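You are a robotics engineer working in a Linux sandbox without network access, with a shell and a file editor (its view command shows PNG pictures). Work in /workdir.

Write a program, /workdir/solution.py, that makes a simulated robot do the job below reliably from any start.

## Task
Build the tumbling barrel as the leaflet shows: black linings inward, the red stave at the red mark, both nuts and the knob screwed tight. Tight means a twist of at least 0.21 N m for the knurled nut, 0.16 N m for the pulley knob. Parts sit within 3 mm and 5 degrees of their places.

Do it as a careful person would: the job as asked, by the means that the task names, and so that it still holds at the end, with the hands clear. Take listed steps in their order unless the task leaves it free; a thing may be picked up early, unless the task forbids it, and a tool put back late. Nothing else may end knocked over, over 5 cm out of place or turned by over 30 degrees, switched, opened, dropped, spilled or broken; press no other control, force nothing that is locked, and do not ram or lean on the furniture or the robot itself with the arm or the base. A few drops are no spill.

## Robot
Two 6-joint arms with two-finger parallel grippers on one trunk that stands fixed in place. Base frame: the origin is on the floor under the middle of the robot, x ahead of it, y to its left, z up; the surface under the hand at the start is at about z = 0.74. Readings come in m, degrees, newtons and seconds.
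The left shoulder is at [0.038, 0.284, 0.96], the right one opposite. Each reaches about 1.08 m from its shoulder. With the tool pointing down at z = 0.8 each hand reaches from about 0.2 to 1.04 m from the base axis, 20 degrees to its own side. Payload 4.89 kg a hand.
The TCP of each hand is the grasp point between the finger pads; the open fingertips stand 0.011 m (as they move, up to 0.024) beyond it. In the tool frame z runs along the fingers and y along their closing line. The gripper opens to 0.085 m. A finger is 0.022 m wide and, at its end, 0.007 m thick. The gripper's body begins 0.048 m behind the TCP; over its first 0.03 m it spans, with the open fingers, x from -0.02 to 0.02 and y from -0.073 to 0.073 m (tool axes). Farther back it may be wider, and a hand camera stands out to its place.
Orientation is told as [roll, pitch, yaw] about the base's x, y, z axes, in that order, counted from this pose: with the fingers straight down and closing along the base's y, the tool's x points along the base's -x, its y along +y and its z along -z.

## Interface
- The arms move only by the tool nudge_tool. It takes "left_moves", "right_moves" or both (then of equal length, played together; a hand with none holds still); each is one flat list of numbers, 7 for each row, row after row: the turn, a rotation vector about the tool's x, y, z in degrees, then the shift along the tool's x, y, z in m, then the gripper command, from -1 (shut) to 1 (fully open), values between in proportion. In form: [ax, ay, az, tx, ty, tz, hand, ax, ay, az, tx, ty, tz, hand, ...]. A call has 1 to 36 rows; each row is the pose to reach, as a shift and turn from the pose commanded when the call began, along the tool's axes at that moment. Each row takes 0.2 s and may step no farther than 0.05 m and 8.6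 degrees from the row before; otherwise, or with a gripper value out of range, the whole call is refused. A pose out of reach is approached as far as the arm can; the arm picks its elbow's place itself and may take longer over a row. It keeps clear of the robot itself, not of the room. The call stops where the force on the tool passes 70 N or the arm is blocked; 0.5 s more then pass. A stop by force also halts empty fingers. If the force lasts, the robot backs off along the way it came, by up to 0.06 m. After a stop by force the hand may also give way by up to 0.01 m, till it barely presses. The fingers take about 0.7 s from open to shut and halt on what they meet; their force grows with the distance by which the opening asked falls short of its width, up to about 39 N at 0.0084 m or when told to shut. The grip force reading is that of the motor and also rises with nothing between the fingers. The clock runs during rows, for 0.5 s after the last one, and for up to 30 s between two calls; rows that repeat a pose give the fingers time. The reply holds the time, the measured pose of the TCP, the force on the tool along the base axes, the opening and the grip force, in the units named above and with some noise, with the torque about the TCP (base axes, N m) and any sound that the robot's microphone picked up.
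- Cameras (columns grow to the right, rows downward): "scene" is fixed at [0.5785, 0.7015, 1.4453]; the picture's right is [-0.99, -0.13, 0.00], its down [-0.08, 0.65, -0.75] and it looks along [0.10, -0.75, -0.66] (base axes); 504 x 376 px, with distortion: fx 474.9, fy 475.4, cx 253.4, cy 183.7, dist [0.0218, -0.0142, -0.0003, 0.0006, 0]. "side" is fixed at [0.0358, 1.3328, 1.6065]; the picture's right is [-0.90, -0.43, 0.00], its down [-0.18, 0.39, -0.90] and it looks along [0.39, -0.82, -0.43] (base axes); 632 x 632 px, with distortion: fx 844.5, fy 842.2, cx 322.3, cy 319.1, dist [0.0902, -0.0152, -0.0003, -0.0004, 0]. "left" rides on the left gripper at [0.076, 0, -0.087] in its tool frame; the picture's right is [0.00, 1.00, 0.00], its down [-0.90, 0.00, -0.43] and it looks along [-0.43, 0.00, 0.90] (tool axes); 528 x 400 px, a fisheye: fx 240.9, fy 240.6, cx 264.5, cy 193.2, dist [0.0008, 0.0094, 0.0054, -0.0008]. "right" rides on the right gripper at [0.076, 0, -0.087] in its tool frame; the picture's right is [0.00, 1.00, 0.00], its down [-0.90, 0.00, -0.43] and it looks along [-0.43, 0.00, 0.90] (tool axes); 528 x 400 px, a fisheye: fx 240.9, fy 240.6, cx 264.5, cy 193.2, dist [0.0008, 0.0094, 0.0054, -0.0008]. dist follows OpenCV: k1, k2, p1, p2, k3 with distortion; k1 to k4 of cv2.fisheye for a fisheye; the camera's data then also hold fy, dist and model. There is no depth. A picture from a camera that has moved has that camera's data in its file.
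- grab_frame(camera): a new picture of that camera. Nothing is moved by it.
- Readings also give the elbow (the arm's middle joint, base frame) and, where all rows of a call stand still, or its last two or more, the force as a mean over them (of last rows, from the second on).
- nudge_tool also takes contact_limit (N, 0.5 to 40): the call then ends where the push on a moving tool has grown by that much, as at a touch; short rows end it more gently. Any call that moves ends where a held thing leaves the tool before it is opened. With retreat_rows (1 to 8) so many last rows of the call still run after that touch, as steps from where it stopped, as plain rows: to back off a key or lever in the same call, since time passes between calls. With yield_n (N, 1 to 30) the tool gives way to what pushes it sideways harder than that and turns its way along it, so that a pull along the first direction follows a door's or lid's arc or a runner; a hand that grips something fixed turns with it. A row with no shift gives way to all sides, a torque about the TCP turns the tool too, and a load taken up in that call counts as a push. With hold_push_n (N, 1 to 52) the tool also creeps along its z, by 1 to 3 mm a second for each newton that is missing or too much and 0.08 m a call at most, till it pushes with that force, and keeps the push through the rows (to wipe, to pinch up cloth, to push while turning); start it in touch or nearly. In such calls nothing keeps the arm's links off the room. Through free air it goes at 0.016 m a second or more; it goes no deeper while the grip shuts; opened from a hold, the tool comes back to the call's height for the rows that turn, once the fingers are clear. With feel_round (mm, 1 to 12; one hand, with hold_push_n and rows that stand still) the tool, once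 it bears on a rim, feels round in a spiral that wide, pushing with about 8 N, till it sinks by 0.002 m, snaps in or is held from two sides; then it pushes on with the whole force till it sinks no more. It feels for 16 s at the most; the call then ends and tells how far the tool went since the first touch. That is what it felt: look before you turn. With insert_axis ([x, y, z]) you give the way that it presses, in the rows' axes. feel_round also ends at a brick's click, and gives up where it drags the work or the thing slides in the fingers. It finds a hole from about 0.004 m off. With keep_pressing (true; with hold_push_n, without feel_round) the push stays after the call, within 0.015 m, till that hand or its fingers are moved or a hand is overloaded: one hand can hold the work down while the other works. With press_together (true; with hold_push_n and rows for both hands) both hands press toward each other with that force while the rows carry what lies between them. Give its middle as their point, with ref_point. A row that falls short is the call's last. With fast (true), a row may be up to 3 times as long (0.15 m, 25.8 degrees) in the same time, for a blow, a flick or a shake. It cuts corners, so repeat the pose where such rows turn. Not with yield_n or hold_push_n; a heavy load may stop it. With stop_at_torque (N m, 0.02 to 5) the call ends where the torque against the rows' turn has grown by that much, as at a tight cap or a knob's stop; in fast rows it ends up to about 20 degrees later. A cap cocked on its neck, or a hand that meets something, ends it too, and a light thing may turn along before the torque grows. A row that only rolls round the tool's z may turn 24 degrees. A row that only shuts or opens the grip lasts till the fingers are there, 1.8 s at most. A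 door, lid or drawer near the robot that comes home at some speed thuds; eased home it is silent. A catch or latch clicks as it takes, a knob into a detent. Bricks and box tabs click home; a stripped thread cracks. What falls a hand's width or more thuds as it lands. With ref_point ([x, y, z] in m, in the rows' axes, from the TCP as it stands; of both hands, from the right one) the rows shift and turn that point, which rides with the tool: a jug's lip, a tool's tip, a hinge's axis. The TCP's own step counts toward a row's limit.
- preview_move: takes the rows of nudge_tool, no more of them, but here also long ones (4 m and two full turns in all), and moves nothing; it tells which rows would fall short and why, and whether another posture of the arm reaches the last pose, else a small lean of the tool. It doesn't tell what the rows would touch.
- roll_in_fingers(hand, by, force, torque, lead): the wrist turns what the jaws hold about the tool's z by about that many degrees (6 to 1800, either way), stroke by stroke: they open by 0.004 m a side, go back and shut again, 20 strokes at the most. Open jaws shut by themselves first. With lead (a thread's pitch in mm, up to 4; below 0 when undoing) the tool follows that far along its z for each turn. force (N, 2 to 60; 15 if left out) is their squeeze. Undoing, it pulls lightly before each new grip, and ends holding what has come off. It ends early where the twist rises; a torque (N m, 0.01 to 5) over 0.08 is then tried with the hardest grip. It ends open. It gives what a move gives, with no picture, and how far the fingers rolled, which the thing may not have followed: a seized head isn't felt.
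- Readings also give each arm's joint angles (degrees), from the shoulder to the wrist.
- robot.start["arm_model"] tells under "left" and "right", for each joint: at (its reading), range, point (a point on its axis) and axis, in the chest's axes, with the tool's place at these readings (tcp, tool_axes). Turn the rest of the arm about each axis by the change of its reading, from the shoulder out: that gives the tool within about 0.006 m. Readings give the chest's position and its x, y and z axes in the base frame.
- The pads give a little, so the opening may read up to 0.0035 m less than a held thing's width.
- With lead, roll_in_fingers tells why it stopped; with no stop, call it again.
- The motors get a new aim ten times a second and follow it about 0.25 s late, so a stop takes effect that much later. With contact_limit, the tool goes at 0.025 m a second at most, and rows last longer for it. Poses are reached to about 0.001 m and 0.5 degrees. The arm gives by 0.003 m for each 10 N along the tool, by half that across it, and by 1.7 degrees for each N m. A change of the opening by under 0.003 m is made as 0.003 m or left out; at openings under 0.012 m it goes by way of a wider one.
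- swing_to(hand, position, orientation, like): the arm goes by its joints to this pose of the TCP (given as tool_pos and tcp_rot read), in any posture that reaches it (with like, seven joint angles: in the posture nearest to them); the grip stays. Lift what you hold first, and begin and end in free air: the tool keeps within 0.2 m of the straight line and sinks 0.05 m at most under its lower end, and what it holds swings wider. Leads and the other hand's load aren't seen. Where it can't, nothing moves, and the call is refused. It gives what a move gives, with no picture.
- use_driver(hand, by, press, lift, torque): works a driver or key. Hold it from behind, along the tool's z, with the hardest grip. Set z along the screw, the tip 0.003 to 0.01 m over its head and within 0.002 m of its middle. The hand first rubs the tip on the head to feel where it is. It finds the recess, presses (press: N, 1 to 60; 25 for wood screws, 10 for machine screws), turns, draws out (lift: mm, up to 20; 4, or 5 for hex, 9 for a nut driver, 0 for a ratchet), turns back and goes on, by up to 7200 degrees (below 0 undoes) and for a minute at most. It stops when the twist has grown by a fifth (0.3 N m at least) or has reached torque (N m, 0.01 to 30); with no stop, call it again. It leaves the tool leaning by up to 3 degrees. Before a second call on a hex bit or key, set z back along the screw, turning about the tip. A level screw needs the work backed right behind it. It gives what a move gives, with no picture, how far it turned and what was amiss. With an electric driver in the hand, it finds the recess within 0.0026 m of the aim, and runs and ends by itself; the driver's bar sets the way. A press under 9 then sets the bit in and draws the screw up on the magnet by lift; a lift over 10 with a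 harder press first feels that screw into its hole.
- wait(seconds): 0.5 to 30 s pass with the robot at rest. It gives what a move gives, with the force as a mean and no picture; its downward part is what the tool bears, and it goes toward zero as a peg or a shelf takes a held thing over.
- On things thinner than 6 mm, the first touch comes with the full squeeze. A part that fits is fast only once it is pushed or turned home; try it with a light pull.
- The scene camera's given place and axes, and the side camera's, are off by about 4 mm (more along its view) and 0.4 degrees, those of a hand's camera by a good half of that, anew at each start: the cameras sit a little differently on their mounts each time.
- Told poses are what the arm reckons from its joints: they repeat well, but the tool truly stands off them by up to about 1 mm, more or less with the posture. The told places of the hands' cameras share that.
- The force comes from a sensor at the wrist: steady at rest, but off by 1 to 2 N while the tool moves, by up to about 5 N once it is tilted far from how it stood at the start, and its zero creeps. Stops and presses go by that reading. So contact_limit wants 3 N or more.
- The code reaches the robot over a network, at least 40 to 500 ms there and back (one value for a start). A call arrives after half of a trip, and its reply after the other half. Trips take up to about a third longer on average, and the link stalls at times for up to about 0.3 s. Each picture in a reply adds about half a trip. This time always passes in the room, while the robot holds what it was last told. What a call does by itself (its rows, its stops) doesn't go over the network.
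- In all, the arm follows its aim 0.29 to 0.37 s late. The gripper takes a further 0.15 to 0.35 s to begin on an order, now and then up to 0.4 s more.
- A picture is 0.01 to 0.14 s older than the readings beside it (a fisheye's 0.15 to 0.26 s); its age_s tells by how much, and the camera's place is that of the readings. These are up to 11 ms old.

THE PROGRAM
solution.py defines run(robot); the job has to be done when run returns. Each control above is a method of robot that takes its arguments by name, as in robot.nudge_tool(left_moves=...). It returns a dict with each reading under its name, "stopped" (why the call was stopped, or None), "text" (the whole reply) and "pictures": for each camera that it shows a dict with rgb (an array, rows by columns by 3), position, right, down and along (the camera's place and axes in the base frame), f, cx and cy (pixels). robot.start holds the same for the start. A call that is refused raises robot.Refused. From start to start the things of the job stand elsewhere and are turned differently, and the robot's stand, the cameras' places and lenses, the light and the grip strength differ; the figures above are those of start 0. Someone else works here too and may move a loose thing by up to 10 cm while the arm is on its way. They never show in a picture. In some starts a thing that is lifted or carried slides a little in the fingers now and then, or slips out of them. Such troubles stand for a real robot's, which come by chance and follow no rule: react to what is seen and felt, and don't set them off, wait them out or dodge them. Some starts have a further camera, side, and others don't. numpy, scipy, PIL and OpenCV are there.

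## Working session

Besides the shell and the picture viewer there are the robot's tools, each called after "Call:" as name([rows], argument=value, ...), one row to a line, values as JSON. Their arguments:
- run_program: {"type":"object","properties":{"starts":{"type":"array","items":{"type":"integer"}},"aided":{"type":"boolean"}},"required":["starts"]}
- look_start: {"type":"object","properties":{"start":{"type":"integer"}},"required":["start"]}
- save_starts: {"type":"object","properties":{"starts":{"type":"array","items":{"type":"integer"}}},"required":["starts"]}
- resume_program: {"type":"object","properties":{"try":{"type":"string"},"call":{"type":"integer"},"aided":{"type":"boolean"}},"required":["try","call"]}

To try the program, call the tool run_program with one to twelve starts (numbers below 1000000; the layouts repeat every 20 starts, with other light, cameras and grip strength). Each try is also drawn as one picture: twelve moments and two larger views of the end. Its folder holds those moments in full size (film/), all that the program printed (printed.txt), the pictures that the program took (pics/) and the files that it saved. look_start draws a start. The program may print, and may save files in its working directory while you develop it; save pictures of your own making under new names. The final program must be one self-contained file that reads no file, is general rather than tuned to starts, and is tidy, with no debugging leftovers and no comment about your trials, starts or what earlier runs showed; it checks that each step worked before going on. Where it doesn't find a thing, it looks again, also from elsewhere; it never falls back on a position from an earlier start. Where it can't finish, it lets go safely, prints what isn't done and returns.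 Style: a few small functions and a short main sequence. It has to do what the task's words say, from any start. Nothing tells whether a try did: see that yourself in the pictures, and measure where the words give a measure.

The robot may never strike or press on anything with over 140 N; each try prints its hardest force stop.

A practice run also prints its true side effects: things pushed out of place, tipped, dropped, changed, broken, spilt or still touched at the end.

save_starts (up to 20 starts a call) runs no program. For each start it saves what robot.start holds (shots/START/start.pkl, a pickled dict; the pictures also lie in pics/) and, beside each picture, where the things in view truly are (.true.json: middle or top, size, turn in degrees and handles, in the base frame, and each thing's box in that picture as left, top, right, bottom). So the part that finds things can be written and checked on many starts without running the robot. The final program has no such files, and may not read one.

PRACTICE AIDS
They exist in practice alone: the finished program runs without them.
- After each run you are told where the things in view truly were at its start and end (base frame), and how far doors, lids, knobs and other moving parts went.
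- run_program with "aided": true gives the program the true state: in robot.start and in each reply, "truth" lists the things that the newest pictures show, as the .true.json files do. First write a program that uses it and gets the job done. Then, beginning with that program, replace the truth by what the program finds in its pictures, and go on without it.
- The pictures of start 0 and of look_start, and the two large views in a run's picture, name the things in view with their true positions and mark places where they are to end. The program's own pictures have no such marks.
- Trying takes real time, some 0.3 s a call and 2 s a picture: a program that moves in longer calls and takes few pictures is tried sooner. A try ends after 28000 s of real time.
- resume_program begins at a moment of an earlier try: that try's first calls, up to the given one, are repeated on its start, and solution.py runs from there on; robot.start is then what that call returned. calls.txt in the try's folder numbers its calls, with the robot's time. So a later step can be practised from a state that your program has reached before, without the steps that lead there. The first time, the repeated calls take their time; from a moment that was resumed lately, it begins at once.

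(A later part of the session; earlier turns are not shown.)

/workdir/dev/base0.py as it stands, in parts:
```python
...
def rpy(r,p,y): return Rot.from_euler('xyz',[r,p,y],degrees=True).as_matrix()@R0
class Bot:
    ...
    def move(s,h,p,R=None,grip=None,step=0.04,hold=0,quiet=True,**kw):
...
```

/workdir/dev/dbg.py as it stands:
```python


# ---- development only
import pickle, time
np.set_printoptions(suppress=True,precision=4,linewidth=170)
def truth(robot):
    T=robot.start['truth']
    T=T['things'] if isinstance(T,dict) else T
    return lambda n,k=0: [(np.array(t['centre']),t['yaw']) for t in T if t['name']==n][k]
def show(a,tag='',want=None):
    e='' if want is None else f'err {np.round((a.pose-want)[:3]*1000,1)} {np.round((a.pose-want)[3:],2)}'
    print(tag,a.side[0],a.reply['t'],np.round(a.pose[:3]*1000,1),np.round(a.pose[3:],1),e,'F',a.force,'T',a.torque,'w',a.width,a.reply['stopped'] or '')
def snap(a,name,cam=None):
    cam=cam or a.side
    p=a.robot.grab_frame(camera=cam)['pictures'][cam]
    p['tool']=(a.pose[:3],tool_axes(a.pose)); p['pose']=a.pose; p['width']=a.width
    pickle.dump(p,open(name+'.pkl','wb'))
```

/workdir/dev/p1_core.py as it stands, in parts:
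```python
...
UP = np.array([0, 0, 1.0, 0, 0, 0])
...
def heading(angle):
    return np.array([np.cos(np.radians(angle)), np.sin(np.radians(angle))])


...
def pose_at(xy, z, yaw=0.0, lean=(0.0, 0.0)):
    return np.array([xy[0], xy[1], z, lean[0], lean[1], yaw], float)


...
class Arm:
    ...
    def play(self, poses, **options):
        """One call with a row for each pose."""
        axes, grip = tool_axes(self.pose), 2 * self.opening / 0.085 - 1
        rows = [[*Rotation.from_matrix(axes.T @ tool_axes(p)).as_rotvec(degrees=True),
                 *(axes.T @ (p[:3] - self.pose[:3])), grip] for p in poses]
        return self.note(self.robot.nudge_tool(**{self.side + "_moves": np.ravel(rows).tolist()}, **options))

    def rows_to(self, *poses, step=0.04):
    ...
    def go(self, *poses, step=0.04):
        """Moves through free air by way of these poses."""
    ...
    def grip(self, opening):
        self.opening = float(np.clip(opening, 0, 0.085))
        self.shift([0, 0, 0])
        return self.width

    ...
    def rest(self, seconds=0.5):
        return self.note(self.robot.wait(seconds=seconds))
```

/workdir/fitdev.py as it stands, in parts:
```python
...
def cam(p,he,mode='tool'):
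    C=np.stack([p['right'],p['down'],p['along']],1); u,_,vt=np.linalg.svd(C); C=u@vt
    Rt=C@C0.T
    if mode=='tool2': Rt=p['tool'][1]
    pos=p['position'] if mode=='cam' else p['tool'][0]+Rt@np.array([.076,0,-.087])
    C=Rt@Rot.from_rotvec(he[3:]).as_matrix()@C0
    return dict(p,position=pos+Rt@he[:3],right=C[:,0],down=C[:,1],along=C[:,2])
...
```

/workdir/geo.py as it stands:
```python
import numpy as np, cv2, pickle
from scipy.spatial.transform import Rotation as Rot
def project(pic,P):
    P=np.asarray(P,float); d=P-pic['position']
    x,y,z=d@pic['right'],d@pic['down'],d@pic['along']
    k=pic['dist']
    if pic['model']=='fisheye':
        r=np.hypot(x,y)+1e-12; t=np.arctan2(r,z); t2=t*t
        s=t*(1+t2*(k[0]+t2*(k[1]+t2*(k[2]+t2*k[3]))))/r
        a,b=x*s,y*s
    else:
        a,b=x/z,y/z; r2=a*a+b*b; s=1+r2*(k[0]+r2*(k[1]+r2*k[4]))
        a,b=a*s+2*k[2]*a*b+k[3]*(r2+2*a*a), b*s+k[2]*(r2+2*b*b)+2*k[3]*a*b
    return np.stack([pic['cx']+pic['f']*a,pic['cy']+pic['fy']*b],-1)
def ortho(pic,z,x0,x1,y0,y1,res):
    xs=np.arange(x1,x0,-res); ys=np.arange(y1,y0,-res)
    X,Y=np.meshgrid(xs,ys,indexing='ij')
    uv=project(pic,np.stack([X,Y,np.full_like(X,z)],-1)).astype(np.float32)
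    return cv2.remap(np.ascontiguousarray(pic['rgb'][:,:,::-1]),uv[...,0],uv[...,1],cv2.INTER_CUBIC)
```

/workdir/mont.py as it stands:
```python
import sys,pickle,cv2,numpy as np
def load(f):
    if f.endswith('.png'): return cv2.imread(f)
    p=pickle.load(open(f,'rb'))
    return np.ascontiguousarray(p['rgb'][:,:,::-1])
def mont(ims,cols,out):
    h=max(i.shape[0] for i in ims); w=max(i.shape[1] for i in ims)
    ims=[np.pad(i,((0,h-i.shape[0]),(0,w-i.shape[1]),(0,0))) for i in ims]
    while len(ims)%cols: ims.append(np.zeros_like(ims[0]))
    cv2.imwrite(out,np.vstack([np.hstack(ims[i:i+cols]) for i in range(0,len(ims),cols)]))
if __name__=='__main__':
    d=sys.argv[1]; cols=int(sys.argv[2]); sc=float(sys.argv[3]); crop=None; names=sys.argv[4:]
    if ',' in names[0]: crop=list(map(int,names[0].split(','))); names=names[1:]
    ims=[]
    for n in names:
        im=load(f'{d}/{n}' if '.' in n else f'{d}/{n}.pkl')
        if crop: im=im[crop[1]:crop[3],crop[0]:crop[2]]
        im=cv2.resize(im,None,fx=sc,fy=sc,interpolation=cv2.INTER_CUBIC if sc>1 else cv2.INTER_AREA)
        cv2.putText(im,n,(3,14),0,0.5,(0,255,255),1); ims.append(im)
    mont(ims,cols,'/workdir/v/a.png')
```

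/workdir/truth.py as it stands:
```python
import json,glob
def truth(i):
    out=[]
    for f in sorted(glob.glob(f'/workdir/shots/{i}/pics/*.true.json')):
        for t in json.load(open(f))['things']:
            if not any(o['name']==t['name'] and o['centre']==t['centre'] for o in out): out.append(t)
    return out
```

```bash
cd /workdir; d=$(ls -d runs/* | tail -1); echo $d; head -22 $d/printed.txt | cut -c1-150
```

```text
runs/005_start0
Traceback (most recent call last):
  File "solution.py", line 169, in run
    L.go(p+0.008*UP); show(L,'far',p+0.008*UP)
    ~~~~^^^^^^^^^^^^
  File "solution.py", line 127, in go
    raise Trouble(f"the {self.side} arm cannot reach {np.round(poses[-1], 3)}")
<run_path>.Trouble: the left arm cannot reach [  0.798  -0.079   0.958   0.      0.    -82.625]
```

```bash
cd /workdir; python3 - <<'E'
s=open('dev/e2.py').read()
s=s.replace("""    rng=""","""    a=158.3; g=pose_at(F[:2]+0.082*heading(a),0.7805,a-90)
    L.opening=0.040
    L.go(g+0.17*UP); L.go(g+0.02*UP); snap(L,'drag0'); L.play([g],contact_limit=5); show(L,'in',g); L.grip(0); show(L,'shut'); snap(L,'drag1')
    d=np.array([-0.07,0.007,0,0,0,0]); L.go(g+d,step=0.01); show(L,'dragged',g+d); L.grip(0.04); L.go(g+d+0.17*UP); L.opening=0.085
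    F=F+d[:3]
    rng=""")
open('dev/e2.py','w').write(s)
E
cat dev/p1_core.py dev/dbg.py dev/e2.py > solution.py
```

```text
(no output)
```

Call:
run_program(starts=[0], aided=true)

```text
start 0: the program crashed; ended at 11 s after 8 calls; force stops 0; side effects: none; picture: runs/006_start0/film.png
truly, at the start (base frame, m): barrel foot middle [0.779, -0.047, 0.824], turned -89.0 degrees; barrel stave middle [0.669, 0.235, 0.806], turned 103.0 degrees; barrel stave middle [0.717, 0.246, 0.806], turned 103.0 degrees; barrel stave middle [0.766, 0.258, 0.806], turned 103.0 degrees; barrel stave middle [0.815, 0.269, 0.806], turned 103.0 degrees; red hatch stave middle [0.686, 0.157, 0.806], turned 103.0 degrees; barrel stave middle [0.735, 0.168, 0.806], turned 103.0 degrees; barrel stave middle [0.784, 0.18, 0.806], turned 103.0 degrees; barrel stave middle [0.833, 0.191, 0.806], turned 103.0 degrees; lifter bar middle [0.688, 0.307, 0.8], turned -77.0 degrees; lifter bar middle [0.766, 0.324, 0.8], turned -77.0 degrees; barrel top plate middle [0.841, -0.343, 0.776], turned -87.0 degrees; nylon spacer middle [0.591, 0.014, 0.744], turned 117.0 degrees; nylon spacer middle [0.688, -0.197, 0.744], turned 82.0 degrees; belt pulley middle [0.597, -0.475, 0.748], turned -9.0 degrees; knurled nut middle [0.695, -0.352, 0.746], turned -25.0 degrees
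truly, at the end (base frame, m): barrel foot middle [0.785, -0.05, 0.824], turned -89.0 degrees; barrel stave middle [0.669, 0.235, 0.806], turned 103.0 degrees; barrel stave middle [0.717, 0.246, 0.806], turned 103.0 degrees; barrel stave middle [0.766, 0.258, 0.806], turned 103.0 degrees; barrel stave middle [0.815, 0.269, 0.806], turned 103.0 degrees; red hatch stave middle [0.686, 0.157, 0.806], turned 103.0 degrees; barrel stave middle [0.735, 0.168, 0.806], turned 103.0 degrees; barrel stave middle [0.784, 0.18, 0.806], turned 103.0 degrees; barrel stave middle [0.833, 0.191, 0.806], turned 103.0 degrees; lifter bar middle [0.688, 0.307, 0.8], turned -77.0 degrees; lifter bar middle [0.766, 0.324, 0.8], turned -77.0 degrees; barrel top plate middle [0.841, -0.343, 0.776], turned -87.0 degrees; nylon spacer middle [0.591, 0.014, 0.744], turned 117.0 degrees; nylon spacer middle [0.688, -0.197, 0.744], turned 82.0 degrees; belt pulley middle [0.597, -0.475, 0.748], turned -9.0 degrees; knurled nut middle [0.695, -0.352, 0.746], turned -25.0 degrees
in l 8.0 [703.1 -16.2 792.1] [-0.2 -0.  68.3] err [ 0.3  0.5 11.6] [-0.22 -0.02  0.  ] F [-0.1  0.   1. ] T [0.02 0.03 0.  ] w 0.04 stopped in row 1 (left hand): the force on the tool changed by as much as was asked; the commanded pose now lies on the row's line, as far along as the tool got
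shut l 9.4 [701.7 -15.8 792.3] [-0.3 -0.2 68.3]  F [-5.7  2.5  1.6] T [-0.05 -0.13 -0.02] w 0.0284 
Traceback (most recent call last):
  File "solution.py", line 169, in run
    d=np.array([-0.07,0.007,0,0,0,0]); L.go(g+d,step=0.01); show(L,'dragged',g+d); L.grip(0.04); L.go(g+d+0.17*UP); L.opening=0.085
                                       ~~~~^^^^^^^^^^^^^^^
  File "solution.py", line 132, in go
    raise Trouble(reply["stopped"])
<run_path>.Trouble: stopped in row 4 (left hand): the held thing left the tool; the commanded pose is now the measured one
```

```bash
cd /workdir; d=$(ls -d runs/* | tail -1); echo $d; head -19 $d/printed.txt | cut -c1-150
```

```text
runs/006_start0
in l 8.0 [703.1 -16.2 792.1] [-0.2 -0.  68.3] err [ 0.3  0.5 11.6] [-0.22 -0.02  0.  ] F [-0.1  0.   1. ] T [0.02 0.03 0.  ] w 0.04 stopped in row 1 (
shut l 9.4 [701.7 -15.8 792.3] [-0.3 -0.2 68.3]  F [-5.7  2.5  1.6] T [-0.05 -0.13 -0.02] w 0.0284 
Traceback (most recent call last):
  File "solution.py", line 169, in run
    d=np.array([-0.07,0.007,0,0,0,0]); L.go(g+d,step=0.01); show(L,'dragged',g+d); L.grip(0.04); L.go(g+d+0.17*UP); L.opening=0.085
                                       ~~~~^^^^^^^^^^^^^^^
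  File "solution.py", line 132, in go
    raise Trouble(reply["stopped"])
<run_path>.Trouble: stopped in row 4 (left hand): the held thing left the tool; the commanded pose is now the measured one
```

```bash
cd /workdir; python3 - <<'E'
s=open('dev/e2.py').read()
s=s.replace("0.082*heading(a),0.7805","0.085*heading(a),0.7865").replace("L.opening=0.040","L.opening=0.037").replace("L.grip(0.04)","L.grip(0.037)")
s=s.replace("""    a=158.3;""","""    def touch(xy,z,w,tag):
        L.opening=w; L.go(pose_at(xy,z+0.03)); L.go(pose_at(xy,z+0.004))
        L.play(L.rows_to(pose_at(xy,z-0.01),step=0.0012),contact_limit=4); L.rest(); show(L,tag); L.go(pose_at(xy,z+0.03))
    L.go(pose_at([0.6,0.1],0.95))
    for w in (0.085,0.055,0.028,0.0): touch([0.6,0.09],0.765 if w<0.08 else 0.753,w,'table')
    L.go(pose_at([0.6,0.09],0.96),pose_at(F[:2]-[0.03,0],0.96)); touch(F[:2]-[0.03,0],0.795,0,'foot')
    L.go(pose_at(F[:2]-[0.03,0],0.96))
    a=158.3;""")
open('dev/e2.py','w').write(s)
s=open('dev/dbg.py').read()
s=s.replace("a.reply['stopped'] or '')","(a.reply['stopped'] or '')[:75])")
open('dev/dbg.py','w').write(s)
E
cat dev/p1_core.py dev/dbg.py dev/e2.py > solution.py
```

```text
(no output)
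```

Call:
run_program(starts=[0], aided=true)

```text
start 0: the program ran to its end; ended at 208 s after 118 calls; force stops 0; side effects: barrel stave is still touched; picture: runs/007_start0/film.png
truly, at the start (base frame, m): barrel foot middle [0.779, -0.047, 0.824], turned -89.0 degrees; barrel stave middle [0.669, 0.235, 0.806], turned 103.0 degrees; barrel stave middle [0.717, 0.246, 0.806], turned 103.0 degrees; barrel stave middle [0.766, 0.258, 0.806], turned 103.0 degrees; barrel stave middle [0.815, 0.269, 0.806], turned 103.0 degrees; red hatch stave middle [0.686, 0.157, 0.806], turned 103.0 degrees; barrel stave middle [0.735, 0.168, 0.806], turned 103.0 degrees; barrel stave middle [0.784, 0.18, 0.806], turned 103.0 degrees; barrel stave middle [0.833, 0.191, 0.806], turned 103.0 degrees; lifter bar middle [0.688, 0.307, 0.8], turned -77.0 degrees; lifter bar middle [0.766, 0.324, 0.8], turned -77.0 degrees; barrel top plate middle [0.841, -0.343, 0.776], turned -87.0 degrees; nylon spacer middle [0.591, 0.014, 0.744], turned 117.0 degrees; nylon spacer middle [0.688, -0.197, 0.744], turned 82.0 degrees; belt pulley middle [0.597, -0.475, 0.748], turned -9.0 degrees; knurled nut middle [0.695, -0.352, 0.746], turned -25.0 degrees
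truly, at the end (base frame, m): barrel foot middle [0.71, -0.039, 0.824], turned -89.0 degrees; barrel stave middle [0.599, -0.011, 0.99], turned 180.0 degrees; barrel stave middle [0.717, 0.246, 0.806], turned 103.0 degrees; barrel stave middle [0.766, 0.258, 0.806], turned 103.0 degrees; barrel stave middle [0.815, 0.269, 0.806], turned 103.0 degrees; red hatch stave middle [0.686, 0.157, 0.806], turned 103.0 degrees; barrel stave middle [0.735, 0.168, 0.806], turned 103.0 degrees; barrel stave middle [0.784, 0.18, 0.806], turned 103.0 degrees; barrel stave middle [0.833, 0.191, 0.806], turned 103.0 degrees; lifter bar middle [0.688, 0.307, 0.8], turned -77.0 degrees; lifter bar middle [0.766, 0.324, 0.8], turned -77.0 degrees; barrel top plate middle [0.841, -0.343, 0.776], turned -87.0 degrees; nylon spacer middle [0.591, 0.014, 0.744], turned 117.0 degrees; nylon spacer middle [0.688, -0.197, 0.744], turned 82.0 degrees; belt pulley middle [0.597, -0.475, 0.748], turned -9.0 degrees; knurled nut middle [0.695, -0.352, 0.746], turned -25.0 degrees
ar l 71.7 [641.8   3.3 958.9] [-0.  -0.1 74.3] err [ 0.5 -0.6  0.9] [-0.03 -0.1   0.  ] F [ 0.4 -0.3 -0.2] T [ 0.06  0.06 -0.01] w 0.0851 
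 near l 72.7 [641.4   4.6 954. ] [ 0.   0.  74.2] err [0.1 0.7 0. ] [ 0.   0.  -0.1] F [ 0.4 -1.1  0.5] T [ 0.16  0.05 -0.01] w 0.0851 
 near l 73.8 [641.4   3.5 949.7] [ 0.   0.  74.7] err [ 0.1 -0.4 -0.3] [0.  0.  0.4] F [0.  0.  0.1] T [ 0.01  0.01 -0.03] w 0.0851 
far l 76.4 [723.8  -8.  957.7] [0.2 0.2 7.6] err [-0.1 -0.1 -0.3] [ 0.17  0.22 -0.25] F [-0.3 -0.4 -0.3] T [ 0.08 -0.03 -0.02] w 0.0851 
 near l 77.5 [723.8  -8.3 953.4] [0.2 0.1 7.7] err [-0.1 -0.4 -0.6] [ 0.18  0.13 -0.15] F [-0.3 -0.5  0.1] T [ 0.07 -0.02 -0.01] w 0.0851 
 near l 78.5 [724.3  -7.8 950.7] [-0.3 -0.2  8.2] err [0.4 0.1 0.7] [-0.27 -0.24  0.35] F [-0.2  0.1  0.5] T [-0.02 -0.03 -0.01] w 0.0851 
far l 82.0 [769.4   4.5 957.6] [  0.3   0.1 -89.5] err [-0.5  0.3 -0.4] [0.3  0.1  0.01] F [-0.4 -0.4  0.1] T [ 0.08 -0.05 -0.01] w 0.0851 
 near l 83.1 [769.5   3.5 954.7] [ -0.2  -0.  -89.4] err [-0.4 -0.7  0.7] [-0.2  -0.    0.11] F [ 0.2  0.1 -0.1] T [-0.02  0.05 -0.01] w 0.0851 
 near l 84.1 [770.5   4.8 949.7] [  0.3   0.1 -89.9] err [ 0.6  0.6 -0.3] [ 0.3   0.1  -0.39] F [ 0.  -0.6  0.4] T [0.09 0.   0.  ] w 0.0851 
far l 88.4 [ 759.  -105.6  958.2] [-0.1 -0.3 41.6] err [-0.  -0.3  0.2] [-0.09 -0.35  0.26] F [-0.2  0.   0.2] T [0.01 0.   0.  ] w 0.0851 
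 near l 89.4 [ 759.2 -105.4  953.9] [-0.1  0.1 41.5] err [ 0.2 -0.1 -0.1] [-0.13  0.15  0.16] F [ 0.1 -0.4  0.4] T [0.07 0.03 0.01] w 0.0851 
 near l 90.5 [ 759.1 -104.6  950.6] [-0.1  0.2 41. ] err [0.1 0.7 0.6] [-0.13  0.15 -0.34] F [ 0.  -0.5  0.1] T [0.09 0.   0.  ] w 0.0851 
[0.3893 0.2448 1.1635] [0.3859, 0.239, 1.164]
at l 157.3 [669.  235.2 868.5] [ -0.4  -0.1 -76.9] err [0.  0.2 0.5] [-0.39 -0.09  0.1 ] F [ 0.6 -0.8  0.5] T [0.11 0.1  0.03] w 0.0341 
shut l 159.3 [668.9 235.2 868.5] [ -0.4  -0.1 -76.9] err [-0.1  0.2  0.5] [-0.39 -0.09  0.1 ] F [ 0.6 -0.4  0.6] T [0.06 0.1  0.03] w 0.0099 
up l 162.6 [ 669.   234.5 1007.6] [  0.1   0.1 -77.4]  F [ 0.3 -0.7 -0.7] T [ 0.12  0.05 -0.02] w 0.0099 
 r 173.8 [600.3 -69.8 949.7] [69.8 -0.2 89.8]  F [-1.9 -1.9 -1.4] T [ 0.3  -0.15 -0.18] w 0.0851 
 r 180.8 [619.3 -60.7 869.8] [59.8  0.1 90. ]  F [-1.5 -1.5 -0.3] T [ 0.14 -0.17 -0.09] w 0.0851 
 l 188.2 [600.4  49.5 999.9] [ 0.   0.  90.1]  F [-0.2 -0.5 -0.5] T [ 0.1  -0.01 -0.02] w 0.0099 
 l 200.5 [ 599.7   50.6 1000.3] [-80.1  -0.4   0.5]  F [ 5.9 -1.8  3.9] T [ 0.67  0.22 -0.86] w 0.0099
```

```bash
cd /workdir; d=$(ls -d runs/* | tail -1); echo $d; head -20 $d/printed.txt | cut -c1-150
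```

```text
runs/007_start0
table l 9.8 [600.3  89.7 750.6] [0. 0. 0.]  F [0.1 0.1 0.4] T [0.03 0.01 0.  ] w 0.0851 
table l 17.6 [599.9  90.  759.8] [0. 0. 0.]  F [ 0.5 -0.1  1.1] T [0.11 0.03 0.  ] w 0.0552 
table l 24.9 [600.6  89.9 763.3] [0. 0. 0.]  F [0.1 0.1 0.3] T [ 0.    0.05 -0.01] w 0.0284 
table l 32.3 [599.6  89.7 763.8] [0. 0. 0.]  F [0.1 0.  0.6] T [0.03 0.02 0.02] w 0.0 
foot l 42.9 [748.7 -46.9 793.6] [ 0.  -0.1  0. ]  F [ 0.4 -0.3  0.4] T [ 0.08  0.1  -0.01] w 0.0 
in l 52.0 [700.2 -15.4 786.9] [-0.1  0.1 68.3] err [0.2 0.2 0.4] [-0.06  0.13 -0.  ] F [0.2 0.1 0.8] T [0.01 0.05 0.01] w 0.0367 
shut l 53.5 [700.7 -15.4 787.1] [-0.1 -0.1 68.2]  F [ 2.3 -1.7  0.7] T [0.02 0.   0.01] w 0.0304 
dragged l 56.4 [631.5  -8.6 787.3] [-0.2 -0.5 68.8] err [ 1.5 -0.   0.8] [-0.18 -0.47  0.5 ] F [ 7.8 -1.   0. ] T [-0.3  -0.33  0.21] w 0.0304 
far l 64.7 [728.3 -73.1 958.1] [ -0.1   0.2 -82.9] err [ 0.1 -0.9  0.1] [-0.12  0.19 -0.28] F [-0.4  0.1 -0.1] T [ 0.   -0.03 -0.02] w 0.0851 
 near l 65.8 [727.9 -72.1 953.9] [ -0.1  -0.3 -82.7] err [-0.3  0.1 -0.1] [-0.06 -0.31 -0.07] F [ 0.  -0.6  0.5] T [ 0.12  0.05 -0.02] w 0.0851 
 near l 66.8 [728.1 -72.  949.8] [ -0.1   0.2 -82.7] err [-0.1  0.2 -0.2] [-0.12  0.19 -0.08] F [ 0.  -0.2  0.9] T [0.04 0.02 0.01] w 0.0851 
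far l 71.7 [641.8   3.3 958.9] [-0.  -0.1 74.3] err [ 0.5 -0.6  0.9] [-0.03 -0.1   0.  ] F [ 0.4 -0.3 -0.2] T [ 0.06  0.06 -0.01] w 0.0851 
 near l 72.7 [641.4   4.6 954. ] [ 0.   0.  74.2] err [0.1 0.7 0. ] [ 0.   0.  -0.1] F [ 0.4 -1.1  0.5] T [ 0.16  0.05 -0.01] w 0.0851 
 near l 73.8 [641.4   3.5 949.7] [ 0.   0.  74.7] err [ 0.1 -0.4 -0.3] [0.  0.  0.4] F [0.  0.  0.1] T [ 0.01  0.01 -0.03] w 0.0851 
far l 76.4 [723.8  -8.  957.7] [0.2 0.2 7.6] err [-0.1 -0.1 -0.3] [ 0.17  0.22 -0.25] F [-0.3 -0.4 -0.3] T [ 0.08 -0.03 -0.02] w 0.0851 
 near l 77.5 [723.8  -8.3 953.4] [0.2 0.1 7.7] err [-0.1 -0.4 -0.6] [ 0.18  0.13 -0.15] F [-0.3 -0.5  0.1] T [ 0.07 -0.02 -0.01] w 0.0851 
 near l 78.5 [724.3  -7.8 950.7] [-0.3 -0.2  8.2] err [0.4 0.1 0.7] [-0.27 -0.24  0.35] F [-0.2  0.1  0.5] T [-0.02 -0.03 -0.01] w 0.0851 
far l 82.0 [769.4   4.5 957.6] [  0.3   0.1 -89.5] err [-0.5  0.3 -0.4] [0.3  0.1  0.01] F [-0.4 -0.4  0.1] T [ 0.08 -0.05 -0.01] w 0.0851 
 near l 83.1 [769.5   3.5 954.7] [ -0.2  -0.  -89.4] err [-0.4 -0.7  0.7] [-0.2  -0.    0.11] F [ 0.2  0.1 -0.1] T [-0.02  0.05 -0.01] w 0.0851 
 near l 84.1 [770.5   4.8 949.7] [  0.3   0.1 -89.9] err [ 0.6  0.6 -0.3] [ 0.3   0.1  -0.39] F [ 0.  -0.6  0.4] T [0.09 0.   0.  ] w 0.0851 
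```

```bash
cd /workdir; cat > dev/e3.py <<'E'
def run(robot):
    b=Bot(robot)
    p=np.array([0.7,0.0,0.95]); b.move('left',p,hold=3)
    def rep(tag,out): print(tag,' '.join(out))
    for ax in range(3):
        out=[]
        for i in list(range(12))+list(range(12,2,-1)):
            q=p.copy(); q[ax]+=0.0002*i; b.move('left',q); out.append('%.1f'%((b.last['left_tool_pos'][ax]-p[ax])*1000))
        rep(f'ax{ax}',out)
    for ax in (0,2):
        out=[]
        for i in list(range(12))+list(range(12,2,-1)):
            a=[0,0,0]; a[ax]=0.1*i; b.move('left',p,rpy(*a)); out.append('%.1f'%(b.last['left_tcp_rot'][ax]))
        rep(f'rot{ax}',out)
    rng=np.random.default_rng(1)
    for i in range(6):
        q=p+rng.uniform(-.05,.05,3); y=round(rng.uniform(-90,90))
        b.move('left',q+[0,0,0.008],rpy(0,0,y)); b.show('left',f'far {y}')
        b.move('left',q+[0,0,0.008],rpy(0,0,y)); b.show('left',' same')
        b.move('left',q+[0,0,0.004],rpy(0,0,y)); b.show('left',' near')
        b.move('left',q,rpy(0,0,y),hold=2); b.show('left',' near')
E
cat dev/base0.py dev/e3.py > solution.py; python3 mont.py runs/007_start0 4 0.75 rack0 rack1 rack3 rack5 rack6 rack7 g0 g2 side0 side1 side2 side3
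```

```text
(no output)
```

Call:
run_program(starts=[0])

```text
start 0: the program ran to its end; ended at 156 s after 135 calls; force stops 0; side effects: none; picture: runs/008_start0/film.png
truly, at the start (base frame, m): barrel foot middle [0.779, -0.047, 0.824], turned -89.0 degrees; barrel stave middle [0.669, 0.235, 0.806], turned 103.0 degrees; barrel stave middle [0.717, 0.246, 0.806], turned 103.0 degrees; barrel stave middle [0.766, 0.258, 0.806], turned 103.0 degrees; barrel stave middle [0.815, 0.269, 0.806], turned 103.0 degrees; red hatch stave middle [0.686, 0.157, 0.806], turned 103.0 degrees; barrel stave middle [0.735, 0.168, 0.806], turned 103.0 degrees; barrel stave middle [0.784, 0.18, 0.806], turned 103.0 degrees; barrel stave middle [0.833, 0.191, 0.806], turned 103.0 degrees; lifter bar middle [0.688, 0.307, 0.8], turned -77.0 degrees; lifter bar middle [0.766, 0.324, 0.8], turned -77.0 degrees; barrel top plate middle [0.841, -0.343, 0.776], turned -87.0 degrees; nylon spacer middle [0.591, 0.014, 0.744], turned 117.0 degrees; nylon spacer middle [0.688, -0.197, 0.744], turned 82.0 degrees; belt pulley middle [0.597, -0.475, 0.748], turned -9.0 degrees; knurled nut middle [0.695, -0.352, 0.746], turned -25.0 degrees
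truly, at the end (base frame, m): barrel foot middle [0.779, -0.047, 0.824], turned -89.0 degrees; barrel stave middle [0.669, 0.235, 0.806], turned 103.0 degrees; barrel stave middle [0.717, 0.246, 0.806], turned 103.0 degrees; barrel stave middle [0.766, 0.258, 0.806], turned 103.0 degrees; barrel stave middle [0.815, 0.269, 0.806], turned 103.0 degrees; red hatch stave middle [0.686, 0.157, 0.806], turned 103.0 degrees; barrel stave middle [0.735, 0.168, 0.806], turned 103.0 degrees; barrel stave middle [0.784, 0.18, 0.806], turned 103.0 degrees; barrel stave middle [0.833, 0.191, 0.806], turned 103.0 degrees; lifter bar middle [0.688, 0.307, 0.8], turned -77.0 degrees; lifter bar middle [0.766, 0.324, 0.8], turned -77.0 degrees; barrel top plate middle [0.841, -0.343, 0.776], turned -87.0 degrees; nylon spacer middle [0.591, 0.014, 0.744], turned 117.0 degrees; nylon spacer middle [0.688, -0.197, 0.744], turned 82.0 degrees; belt pulley middle [0.597, -0.475, 0.748], turned -9.0 degrees; knurled nut middle [0.695, -0.352, 0.746], turned -25.0 degrees
 -15.9] F [0.1, -0.6, -0.8] T [0.1, 0.04, -0.03] w 0.0851 0.1 
 near l t 130.8 err [-0.2  0.2  0.2] [0.681, -0.0075, 0.987] [-0.2, -0.2, -15.9] F [0.2, -0.7, 0.1] T [0.13, 0.05, -0.01] w 0.0851 0.0 
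 near l t 132.3 err [-0.1  0.1 -0.1] [0.6811, -0.0076, 0.9827] [-0.2, -0.2, -15.8] F [0.2, -0.2, 0.1] T [0.06, 0.03, -0.01] w 0.0851 0.0 
far 7 l t 133.7 err [-0.1 -0.2  0.4] [0.7049, -0.0474, 0.9838] [-0.2, -0.1, 7.1] F [0.6, -0.1, 0.3] T [0.02, 0.07, 0.0] w 0.0851 0.1 
 same l t 134.8 err [-0.2 -0.6  0. ] [0.7048, -0.0478, 0.9834] [-0.2, -0.1, 7.0] F [0.2, -0.1, 0.0] T [0.02, 0.04, 0.01] w 0.0851 0.0 
 near l t 135.8 err [-0.2 -0.4  0.7] [0.7048, -0.0476, 0.9801] [-0.2, -0.1, 7.0] F [-0.1, -0.3, -0.4] T [0.08, -0.01, 0.0] w 0.0851 0.0 
 near l t 137.3 err [-0.1 -0.5  0.7] [0.7049, -0.0477, 0.9761] [-0.2, -0.1, 7.0] F [0.1, -0.3, 0.1] T [0.05, 0.03, 0.0] w 0.0851 0.0 
far -8 l t 138.7 err [ 0.4 -0.  -0.2] [0.6834, 0.0288, 0.9381] [0.1, 0.0, -8.1] F [0.3, -0.6, -0.4] T [0.1, 0.06, -0.01] w 0.0851 0.1 
 same l t 139.8 err [ 0.1 -0.4  0.1] [0.6831, 0.0284, 0.9384] [0.2, 0.1, -8.0] F [-0.2, -1.0, -0.5] T [0.18, -0.01, -0.02] w 0.0851 0.1 
 near l t 140.8 err [ 0.1 -0.2  0.2] [0.6831, 0.0286, 0.9345] [0.2, 0.1, -8.0] F [0.0, -0.9, 0.5] T [0.15, 0.02, 0.0] w 0.0851 0.1 
 near l t 142.3 err [ 0.1 -0.2  0.1] [0.6831, 0.0286, 0.9304] [0.2, 0.1, -8.0] F [0.1, 0.0, -0.2] T [0.04, 0.02, -0.01] w 0.0851 0.0 
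far -43 l t 144.2 err [ 0.5 -0.4 -0.1] [0.6639, -0.0101, 0.9282] [-0.1, -0.2, -43.0] F [0.0, 0.3, -0.8] T [-0.01, 0.04, 0.0] w 0.0851 0.0 
 same l t 145.2 err [ 0.6 -0.1  0.5] [0.664, -0.0098, 0.9288] [0.0, -0.1, -42.9] F [0.5, -0.2, -0.5] T [0.04, 0.09, -0.01] w 0.0851 0.1 
 near l t 146.3 err [ 0.2 -0.3  0.2] [0.6636, -0.01, 0.9245] [0.0, -0.1, -42.9] F [-0.2, -0.4, 0.0] T [0.08, -0.01, 0.01] w 0.0851 0.0 
 near l t 147.8 err [ 0.6 -0.2  0.5] [0.664, -0.0099, 0.9208] [0.0, -0.1, -42.9] F [0.3, -0.2, 0.6] T [0.06, 0.06, -0.01] w 0.0851 0.0 
far 87 l t 152.0 err [-0.2  0.2 -0.1] [0.7248, -0.0218, 0.9564] [0.1, 0.0, 87.0] F [-0.1, -0.6, -0.5] T [0.1, 0.02, -0.02] w 0.0851 0.0 
 same l t 153.1 err [-0.2  0.3  0.2] [0.7248, -0.0217, 0.9567] [0.1, 0.0, 86.9] F [-0.1, -0.7, -0.5] T [0.11, 0.01, -0.02] w 0.0851 0.0 
 near l t 154.1 err [0.1 0.2 0.2] [0.7251, -0.0218, 0.9527] [0.1, 0.0, 86.9] F [-0.1, -0.9, 0.1] T [0.14, 0.0, -0.02] w 0.0851 0.0 
 near l t 155.6 err [-0.  -0.  -0.3] [0.725, -0.022, 0.9482] [0.1, 0.0, 86.9] F [0.3, -0.7, 0.0] T [0.08, 0.05, 0.0] w 0.0851 0.0
```

```bash
cd /workdir; d=$(ls -d runs/* | tail -1); echo $d; head -29 $d/printed.txt | cut -c1-130 | sed 's/ F .*//'
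```

```text
runs/008_start0
ax0 0.2 0.2 0.2 0.2 0.2 1.5 1.4 1.4 1.4 1.4 2.5 2.4 2.4 2.4 2.4 2.4 1.5 1.5 1.5 1.5 1.5 0.2
ax1 0.1 0.1 0.1 0.1 1.1 1.0 1.0 1.0 1.0 2.0 2.0 2.0 2.0 2.0 2.0 2.0 2.0 0.7 0.8 0.8 0.8 0.8
ax2 0.0 0.0 0.8 0.7 0.8 0.8 0.7 1.9 1.8 1.8 1.9 1.8 2.9 2.8 1.8 1.9 1.9 1.8 1.8 0.8 0.9 0.9
rot0 0.0 0.0 0.0 0.0 0.5 0.5 0.5 0.5 0.5 1.0 1.0 1.0 1.0 1.0 1.0 1.0 1.0 1.0 0.5 0.5 0.5 0.5
rot2 0.0 0.0 0.0 0.5 0.5 0.5 0.5 0.5 1.0 1.0 1.0 1.0 1.0 1.0 1.0 1.0 1.0 1.0 0.5 0.5 0.5 0.5
far 81 l t 121.7 err [-0.2  0.1  0.3] [0.701, 0.0451, 0.9227] [0.0, 0.2, 80.9]
 same l t 122.8 err [ 0.  -0.2  0.2] [0.7012, 0.0448, 0.9226] [0.0, 0.1, 80.8]
 near l t 123.8 err [-0.1 -0.3 -0.3] [0.7011, 0.0447, 0.9181] [0.1, 0.1, 80.8]
 near l t 125.3 err [-0.1 -0.3 -0. ] [0.7011, 0.0447, 0.9144] [0.0, 0.1, 80.8]
far -16 l t 128.7 err [-0.1  0.2 -0.3] [0.6811, -0.0075, 0.9905] [-0.2, -0.2, -16.0]
 same l t 129.8 err [-0.1  0.3 -0.3] [0.6811, -0.0074, 0.9905] [-0.2, -0.2, -15.9]
 near l t 130.8 err [-0.2  0.2  0.2] [0.681, -0.0075, 0.987] [-0.2, -0.2, -15.9]
 near l t 132.3 err [-0.1  0.1 -0.1] [0.6811, -0.0076, 0.9827] [-0.2, -0.2, -15.8]
far 7 l t 133.7 err [-0.1 -0.2  0.4] [0.7049, -0.0474, 0.9838] [-0.2, -0.1, 7.1]
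 same l t 134.8 err [-0.2 -0.6  0. ] [0.7048, -0.0478, 0.9834] [-0.2, -0.1, 7.0]
 near l t 135.8 err [-0.2 -0.4  0.7] [0.7048, -0.0476, 0.9801] [-0.2, -0.1, 7.0]
 near l t 137.3 err [-0.1 -0.5  0.7] [0.7049, -0.0477, 0.9761] [-0.2, -0.1, 7.0]
far -8 l t 138.7 err [ 0.4 -0.  -0.2] [0.6834, 0.0288, 0.9381] [0.1, 0.0, -8.1]
 same l t 139.8 err [ 0.1 -0.4  0.1] [0.6831, 0.0284, 0.9384] [0.2, 0.1, -8.0]
 near l t 140.8 err [ 0.1 -0.2  0.2] [0.6831, 0.0286, 0.9345] [0.2, 0.1, -8.0]
 near l t 142.3 err [ 0.1 -0.2  0.1] [0.6831, 0.0286, 0.9304] [0.2, 0.1, -8.0]
far -43 l t 144.2 err [ 0.5 -0.4 -0.1] [0.6639, -0.0101, 0.9282] [-0.1, -0.2, -43.0]
 same l t 145.2 err [ 0.6 -0.1  0.5] [0.664, -0.0098, 0.9288] [0.0, -0.1, -42.9]
 near l t 146.3 err [ 0.2 -0.3  0.2] [0.6636, -0.01, 0.9245] [0.0, -0.1, -42.9]
 near l t 147.8 err [ 0.6 -0.2  0.5] [0.664, -0.0099, 0.9208] [0.0, -0.1, -42.9]
far 87 l t 152.0 err [-0.2  0.2 -0.1] [0.7248, -0.0218, 0.9564] [0.1, 0.0, 87.0]
 same l t 153.1 err [-0.2  0.3  0.2] [0.7248, -0.0217, 0.9567] [0.1, 0.0, 86.9]
 near l t 154.1 err [0.1 0.2 0.2] [0.7251, -0.0218, 0.9527] [0.1, 0.0, 86.9]
 near l t 155.6 err [-0.  -0.  -0.3] [0.725, -0.022, 0.9482] [0.1, 0.0, 86.9]
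```

View /workdir/v/a.png

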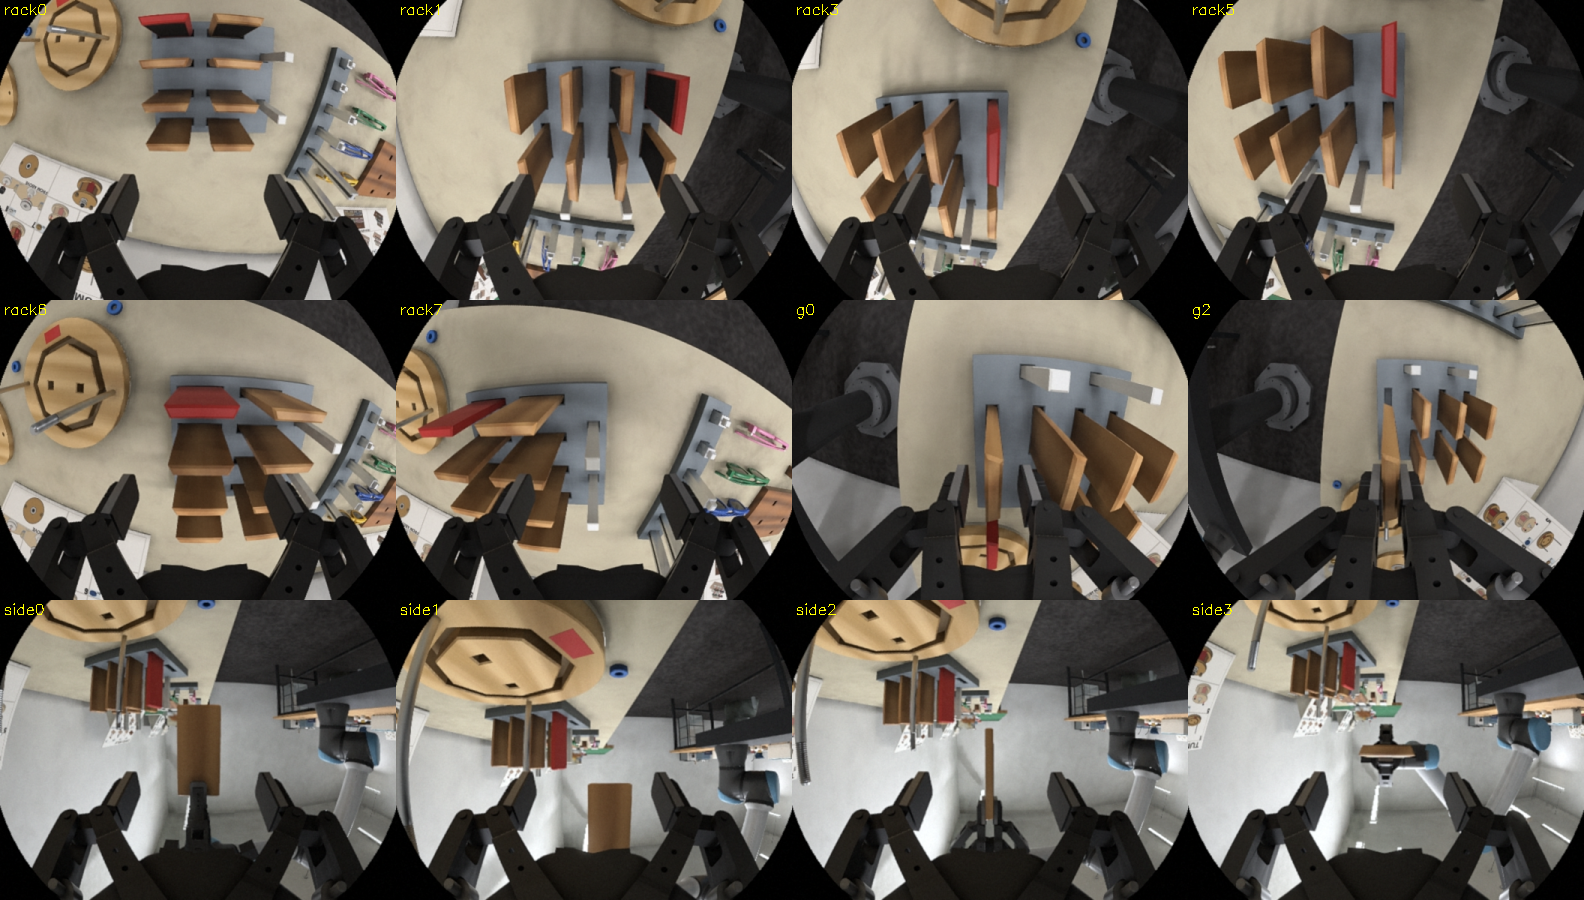

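```bash
cd /workdir; python3 - <<'E'
from fitdev import *
from geo import ortho
from mont import mont,load
he=np.r_[-0.004,-0.0024,0.0066,np.radians([-0.02,-0.03,0.04])]
d='runs/007_start0/'
ims=[]
for n,c in [('rack5',(0.686,0.157)),('rack6',(0.686,0.157)),('rack3',(0.686,0.157))]:
    p=cam(pickle.load(open(d+n+'.pkl','rb')),he,'tool2')
    ims.append(ortho(p,0.866,c[0]-.025,c[0]+.025,c[1]-.04,c[1]+.04,0.00016))
for n,b in [('side3',(215,160,340,238)),('side2',(200,160,325,238)),('side1',(230,230,355,308)),('g2',(205,130,330,208)),('g0',(205,160,330,238)),('g0',(290,70,415,148))]:
    ims.append(cv2.resize(load(d+n+'.pkl')[b[1]:b[3],b[0]:b[2]],None,fx=4,fy=4,interpolation=cv2.INTER_CUBIC))
mont(ims,3,'v/a.png')
E
```

```text
(no output)
```

View /workdir/v/a.png

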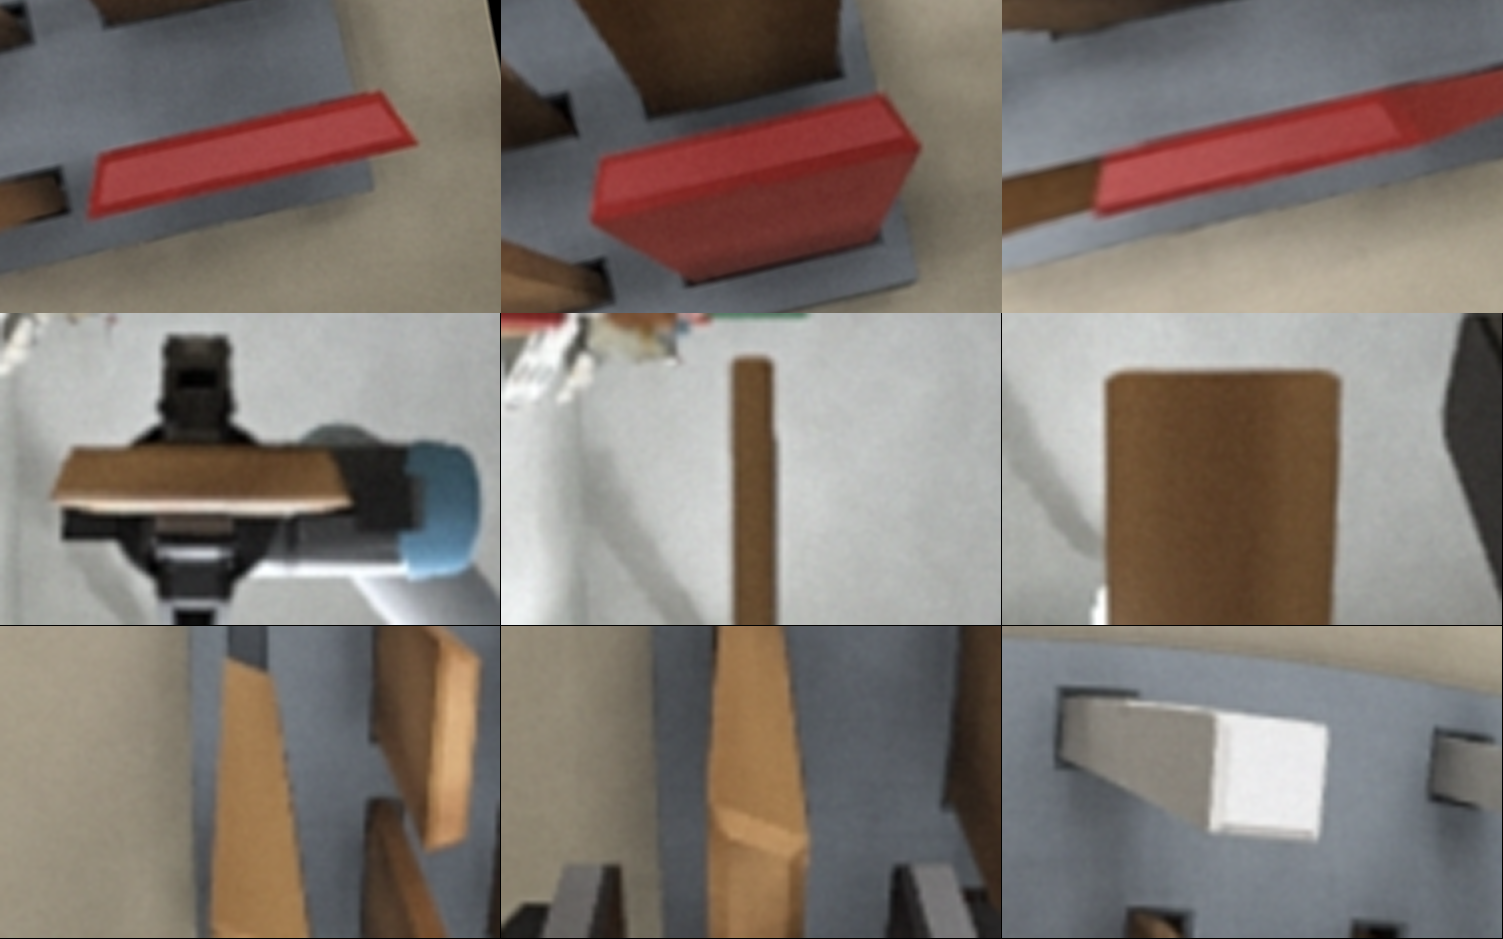

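```bash
cd /workdir; python3 - <<'E'
from truth import truth
import numpy as np
for i in range(20):
    T=truth(i)
    S=[t for t in T if 'stave' in t['name']]; B=[t for t in T if t['name']=='lifter bar']
    c=np.mean([t['centre'][:2] for t in S],0); y=np.radians(S[0]['yaw'])
    t_=np.array([np.cos(y),np.sin(y)]); n=np.array([t_[1],-t_[0]])
    f=lambda t:(int(round((t['centre'][:2]-c)@n*1000)),int(round((t['centre'][:2]-c)@t_*1000)))
    print(i,len(S),c.round(3),set(t['yaw'] for t in S),'red',[f(t) for t in S if 'red' in t['name']],'bars',[(f(t),t['yaw']) for t in B], sorted(f(t) for t in S) if i<2 else '')
E
```

```text
0 8 [0.751 0.213] {103.0} red [(-76, -40)] bars [((-40, 106), -77.0), ((40, 105), -77.0)] [(-76, -40), (-75, 40), (-25, -40), (-25, 40), (25, -40), (25, 40), (75, -40), (75, 40)]
1 8 [0.761 0.244] {75.0} red [(-75, -39)] bars [((-39, 105), -105.0), ((40, 104), -105.0)] [(-75, -39), (-75, 40), (-26, -40), (-25, 40), (24, -41), (26, 40), (75, -41), (76, 39)]
2 8 [0.551 0.137] {73.0} red [(-75, -40)] bars [((-39, 105), -107.0), ((40, 105), -107.0)] 
3 8 [0.771 0.241] {83.0} red [(-75, -39)] bars [((-40, 105), -97.0), ((41, 105), -97.0)] 
4 8 [0.751 0.242] {75.0} red [(-75, -40)] bars [((-40, 105), -105.0), ((40, 105), -105.0)] 
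5 8 [0.648 0.242] {113.0} red [(-75, -40)] bars [((-40, 105), -67.0), ((39, 105), -67.0)] 
6 8 [0.691 0.244] {75.0} red [(-75, -41)] bars [((-40, 105), -105.0), ((39, 105), -105.0)] 
7 8 [0.753 0.257] {59.0} red [(-75, -40)] bars [((-40, 105), -121.0), ((40, 105), -121.0)] 
8 8 [0.801 0.125] {71.0} red [(-75, -40)] bars [((-40, 105), -109.0), ((40, 105), -109.0)] 
9 8 [0.647 0.175] {101.0} red [(-75, -40)] bars [((-40, 105), -79.0), ((40, 105), -79.0)] 
10 8 [0.695 0.212] {91.0} red [(-75, -40)] bars [((-41, 104), -89.0), ((39, 105), -89.0)] 
11 8 [0.602 0.244] {82.0} red [(-75, -40)] bars [((-40, 105), -98.0), ((40, 105), -98.0)] 
12 8 [0.802 0.211] {110.0} red [(-75, -40)] bars [((-40, 105), -70.0), ((40, 105), -70.0)] 
13 8 [0.584 0.202] {113.0} red [(-75, -40)] bars [((-40, 105), -67.0), ((39, 106), -67.0)] 
14 8 [0.828 0.195] {91.0} red [(-74, -41)] bars [((-40, 105), -89.0), ((40, 105), -89.0)] 
15 8 [0.698 0.23 ] {114.0} red [(-75, -40)] bars [((-40, 106), -66.0), ((40, 105), -66.0)] 
16 8 [0.7   0.239] {66.0} red [(-75, -40)] bars [((-40, 105), -114.0), ((40, 105), -114.0)] 
17 8 [0.723 0.262] {84.0} red [(-75, -40)] bars [((-41, 105), -96.0), ((40, 105), -96.0)] 
18 8 [0.668 0.233] {102.0} red [(-75, -41)] bars [((-41, 105), -78.0), ((39, 105), -78.0)] 
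19 8 [0.804 0.235] {93.0} red [(-75, -39)] bars [((-40, 105), -87.0), ((41, 105), -87.0)] 
```

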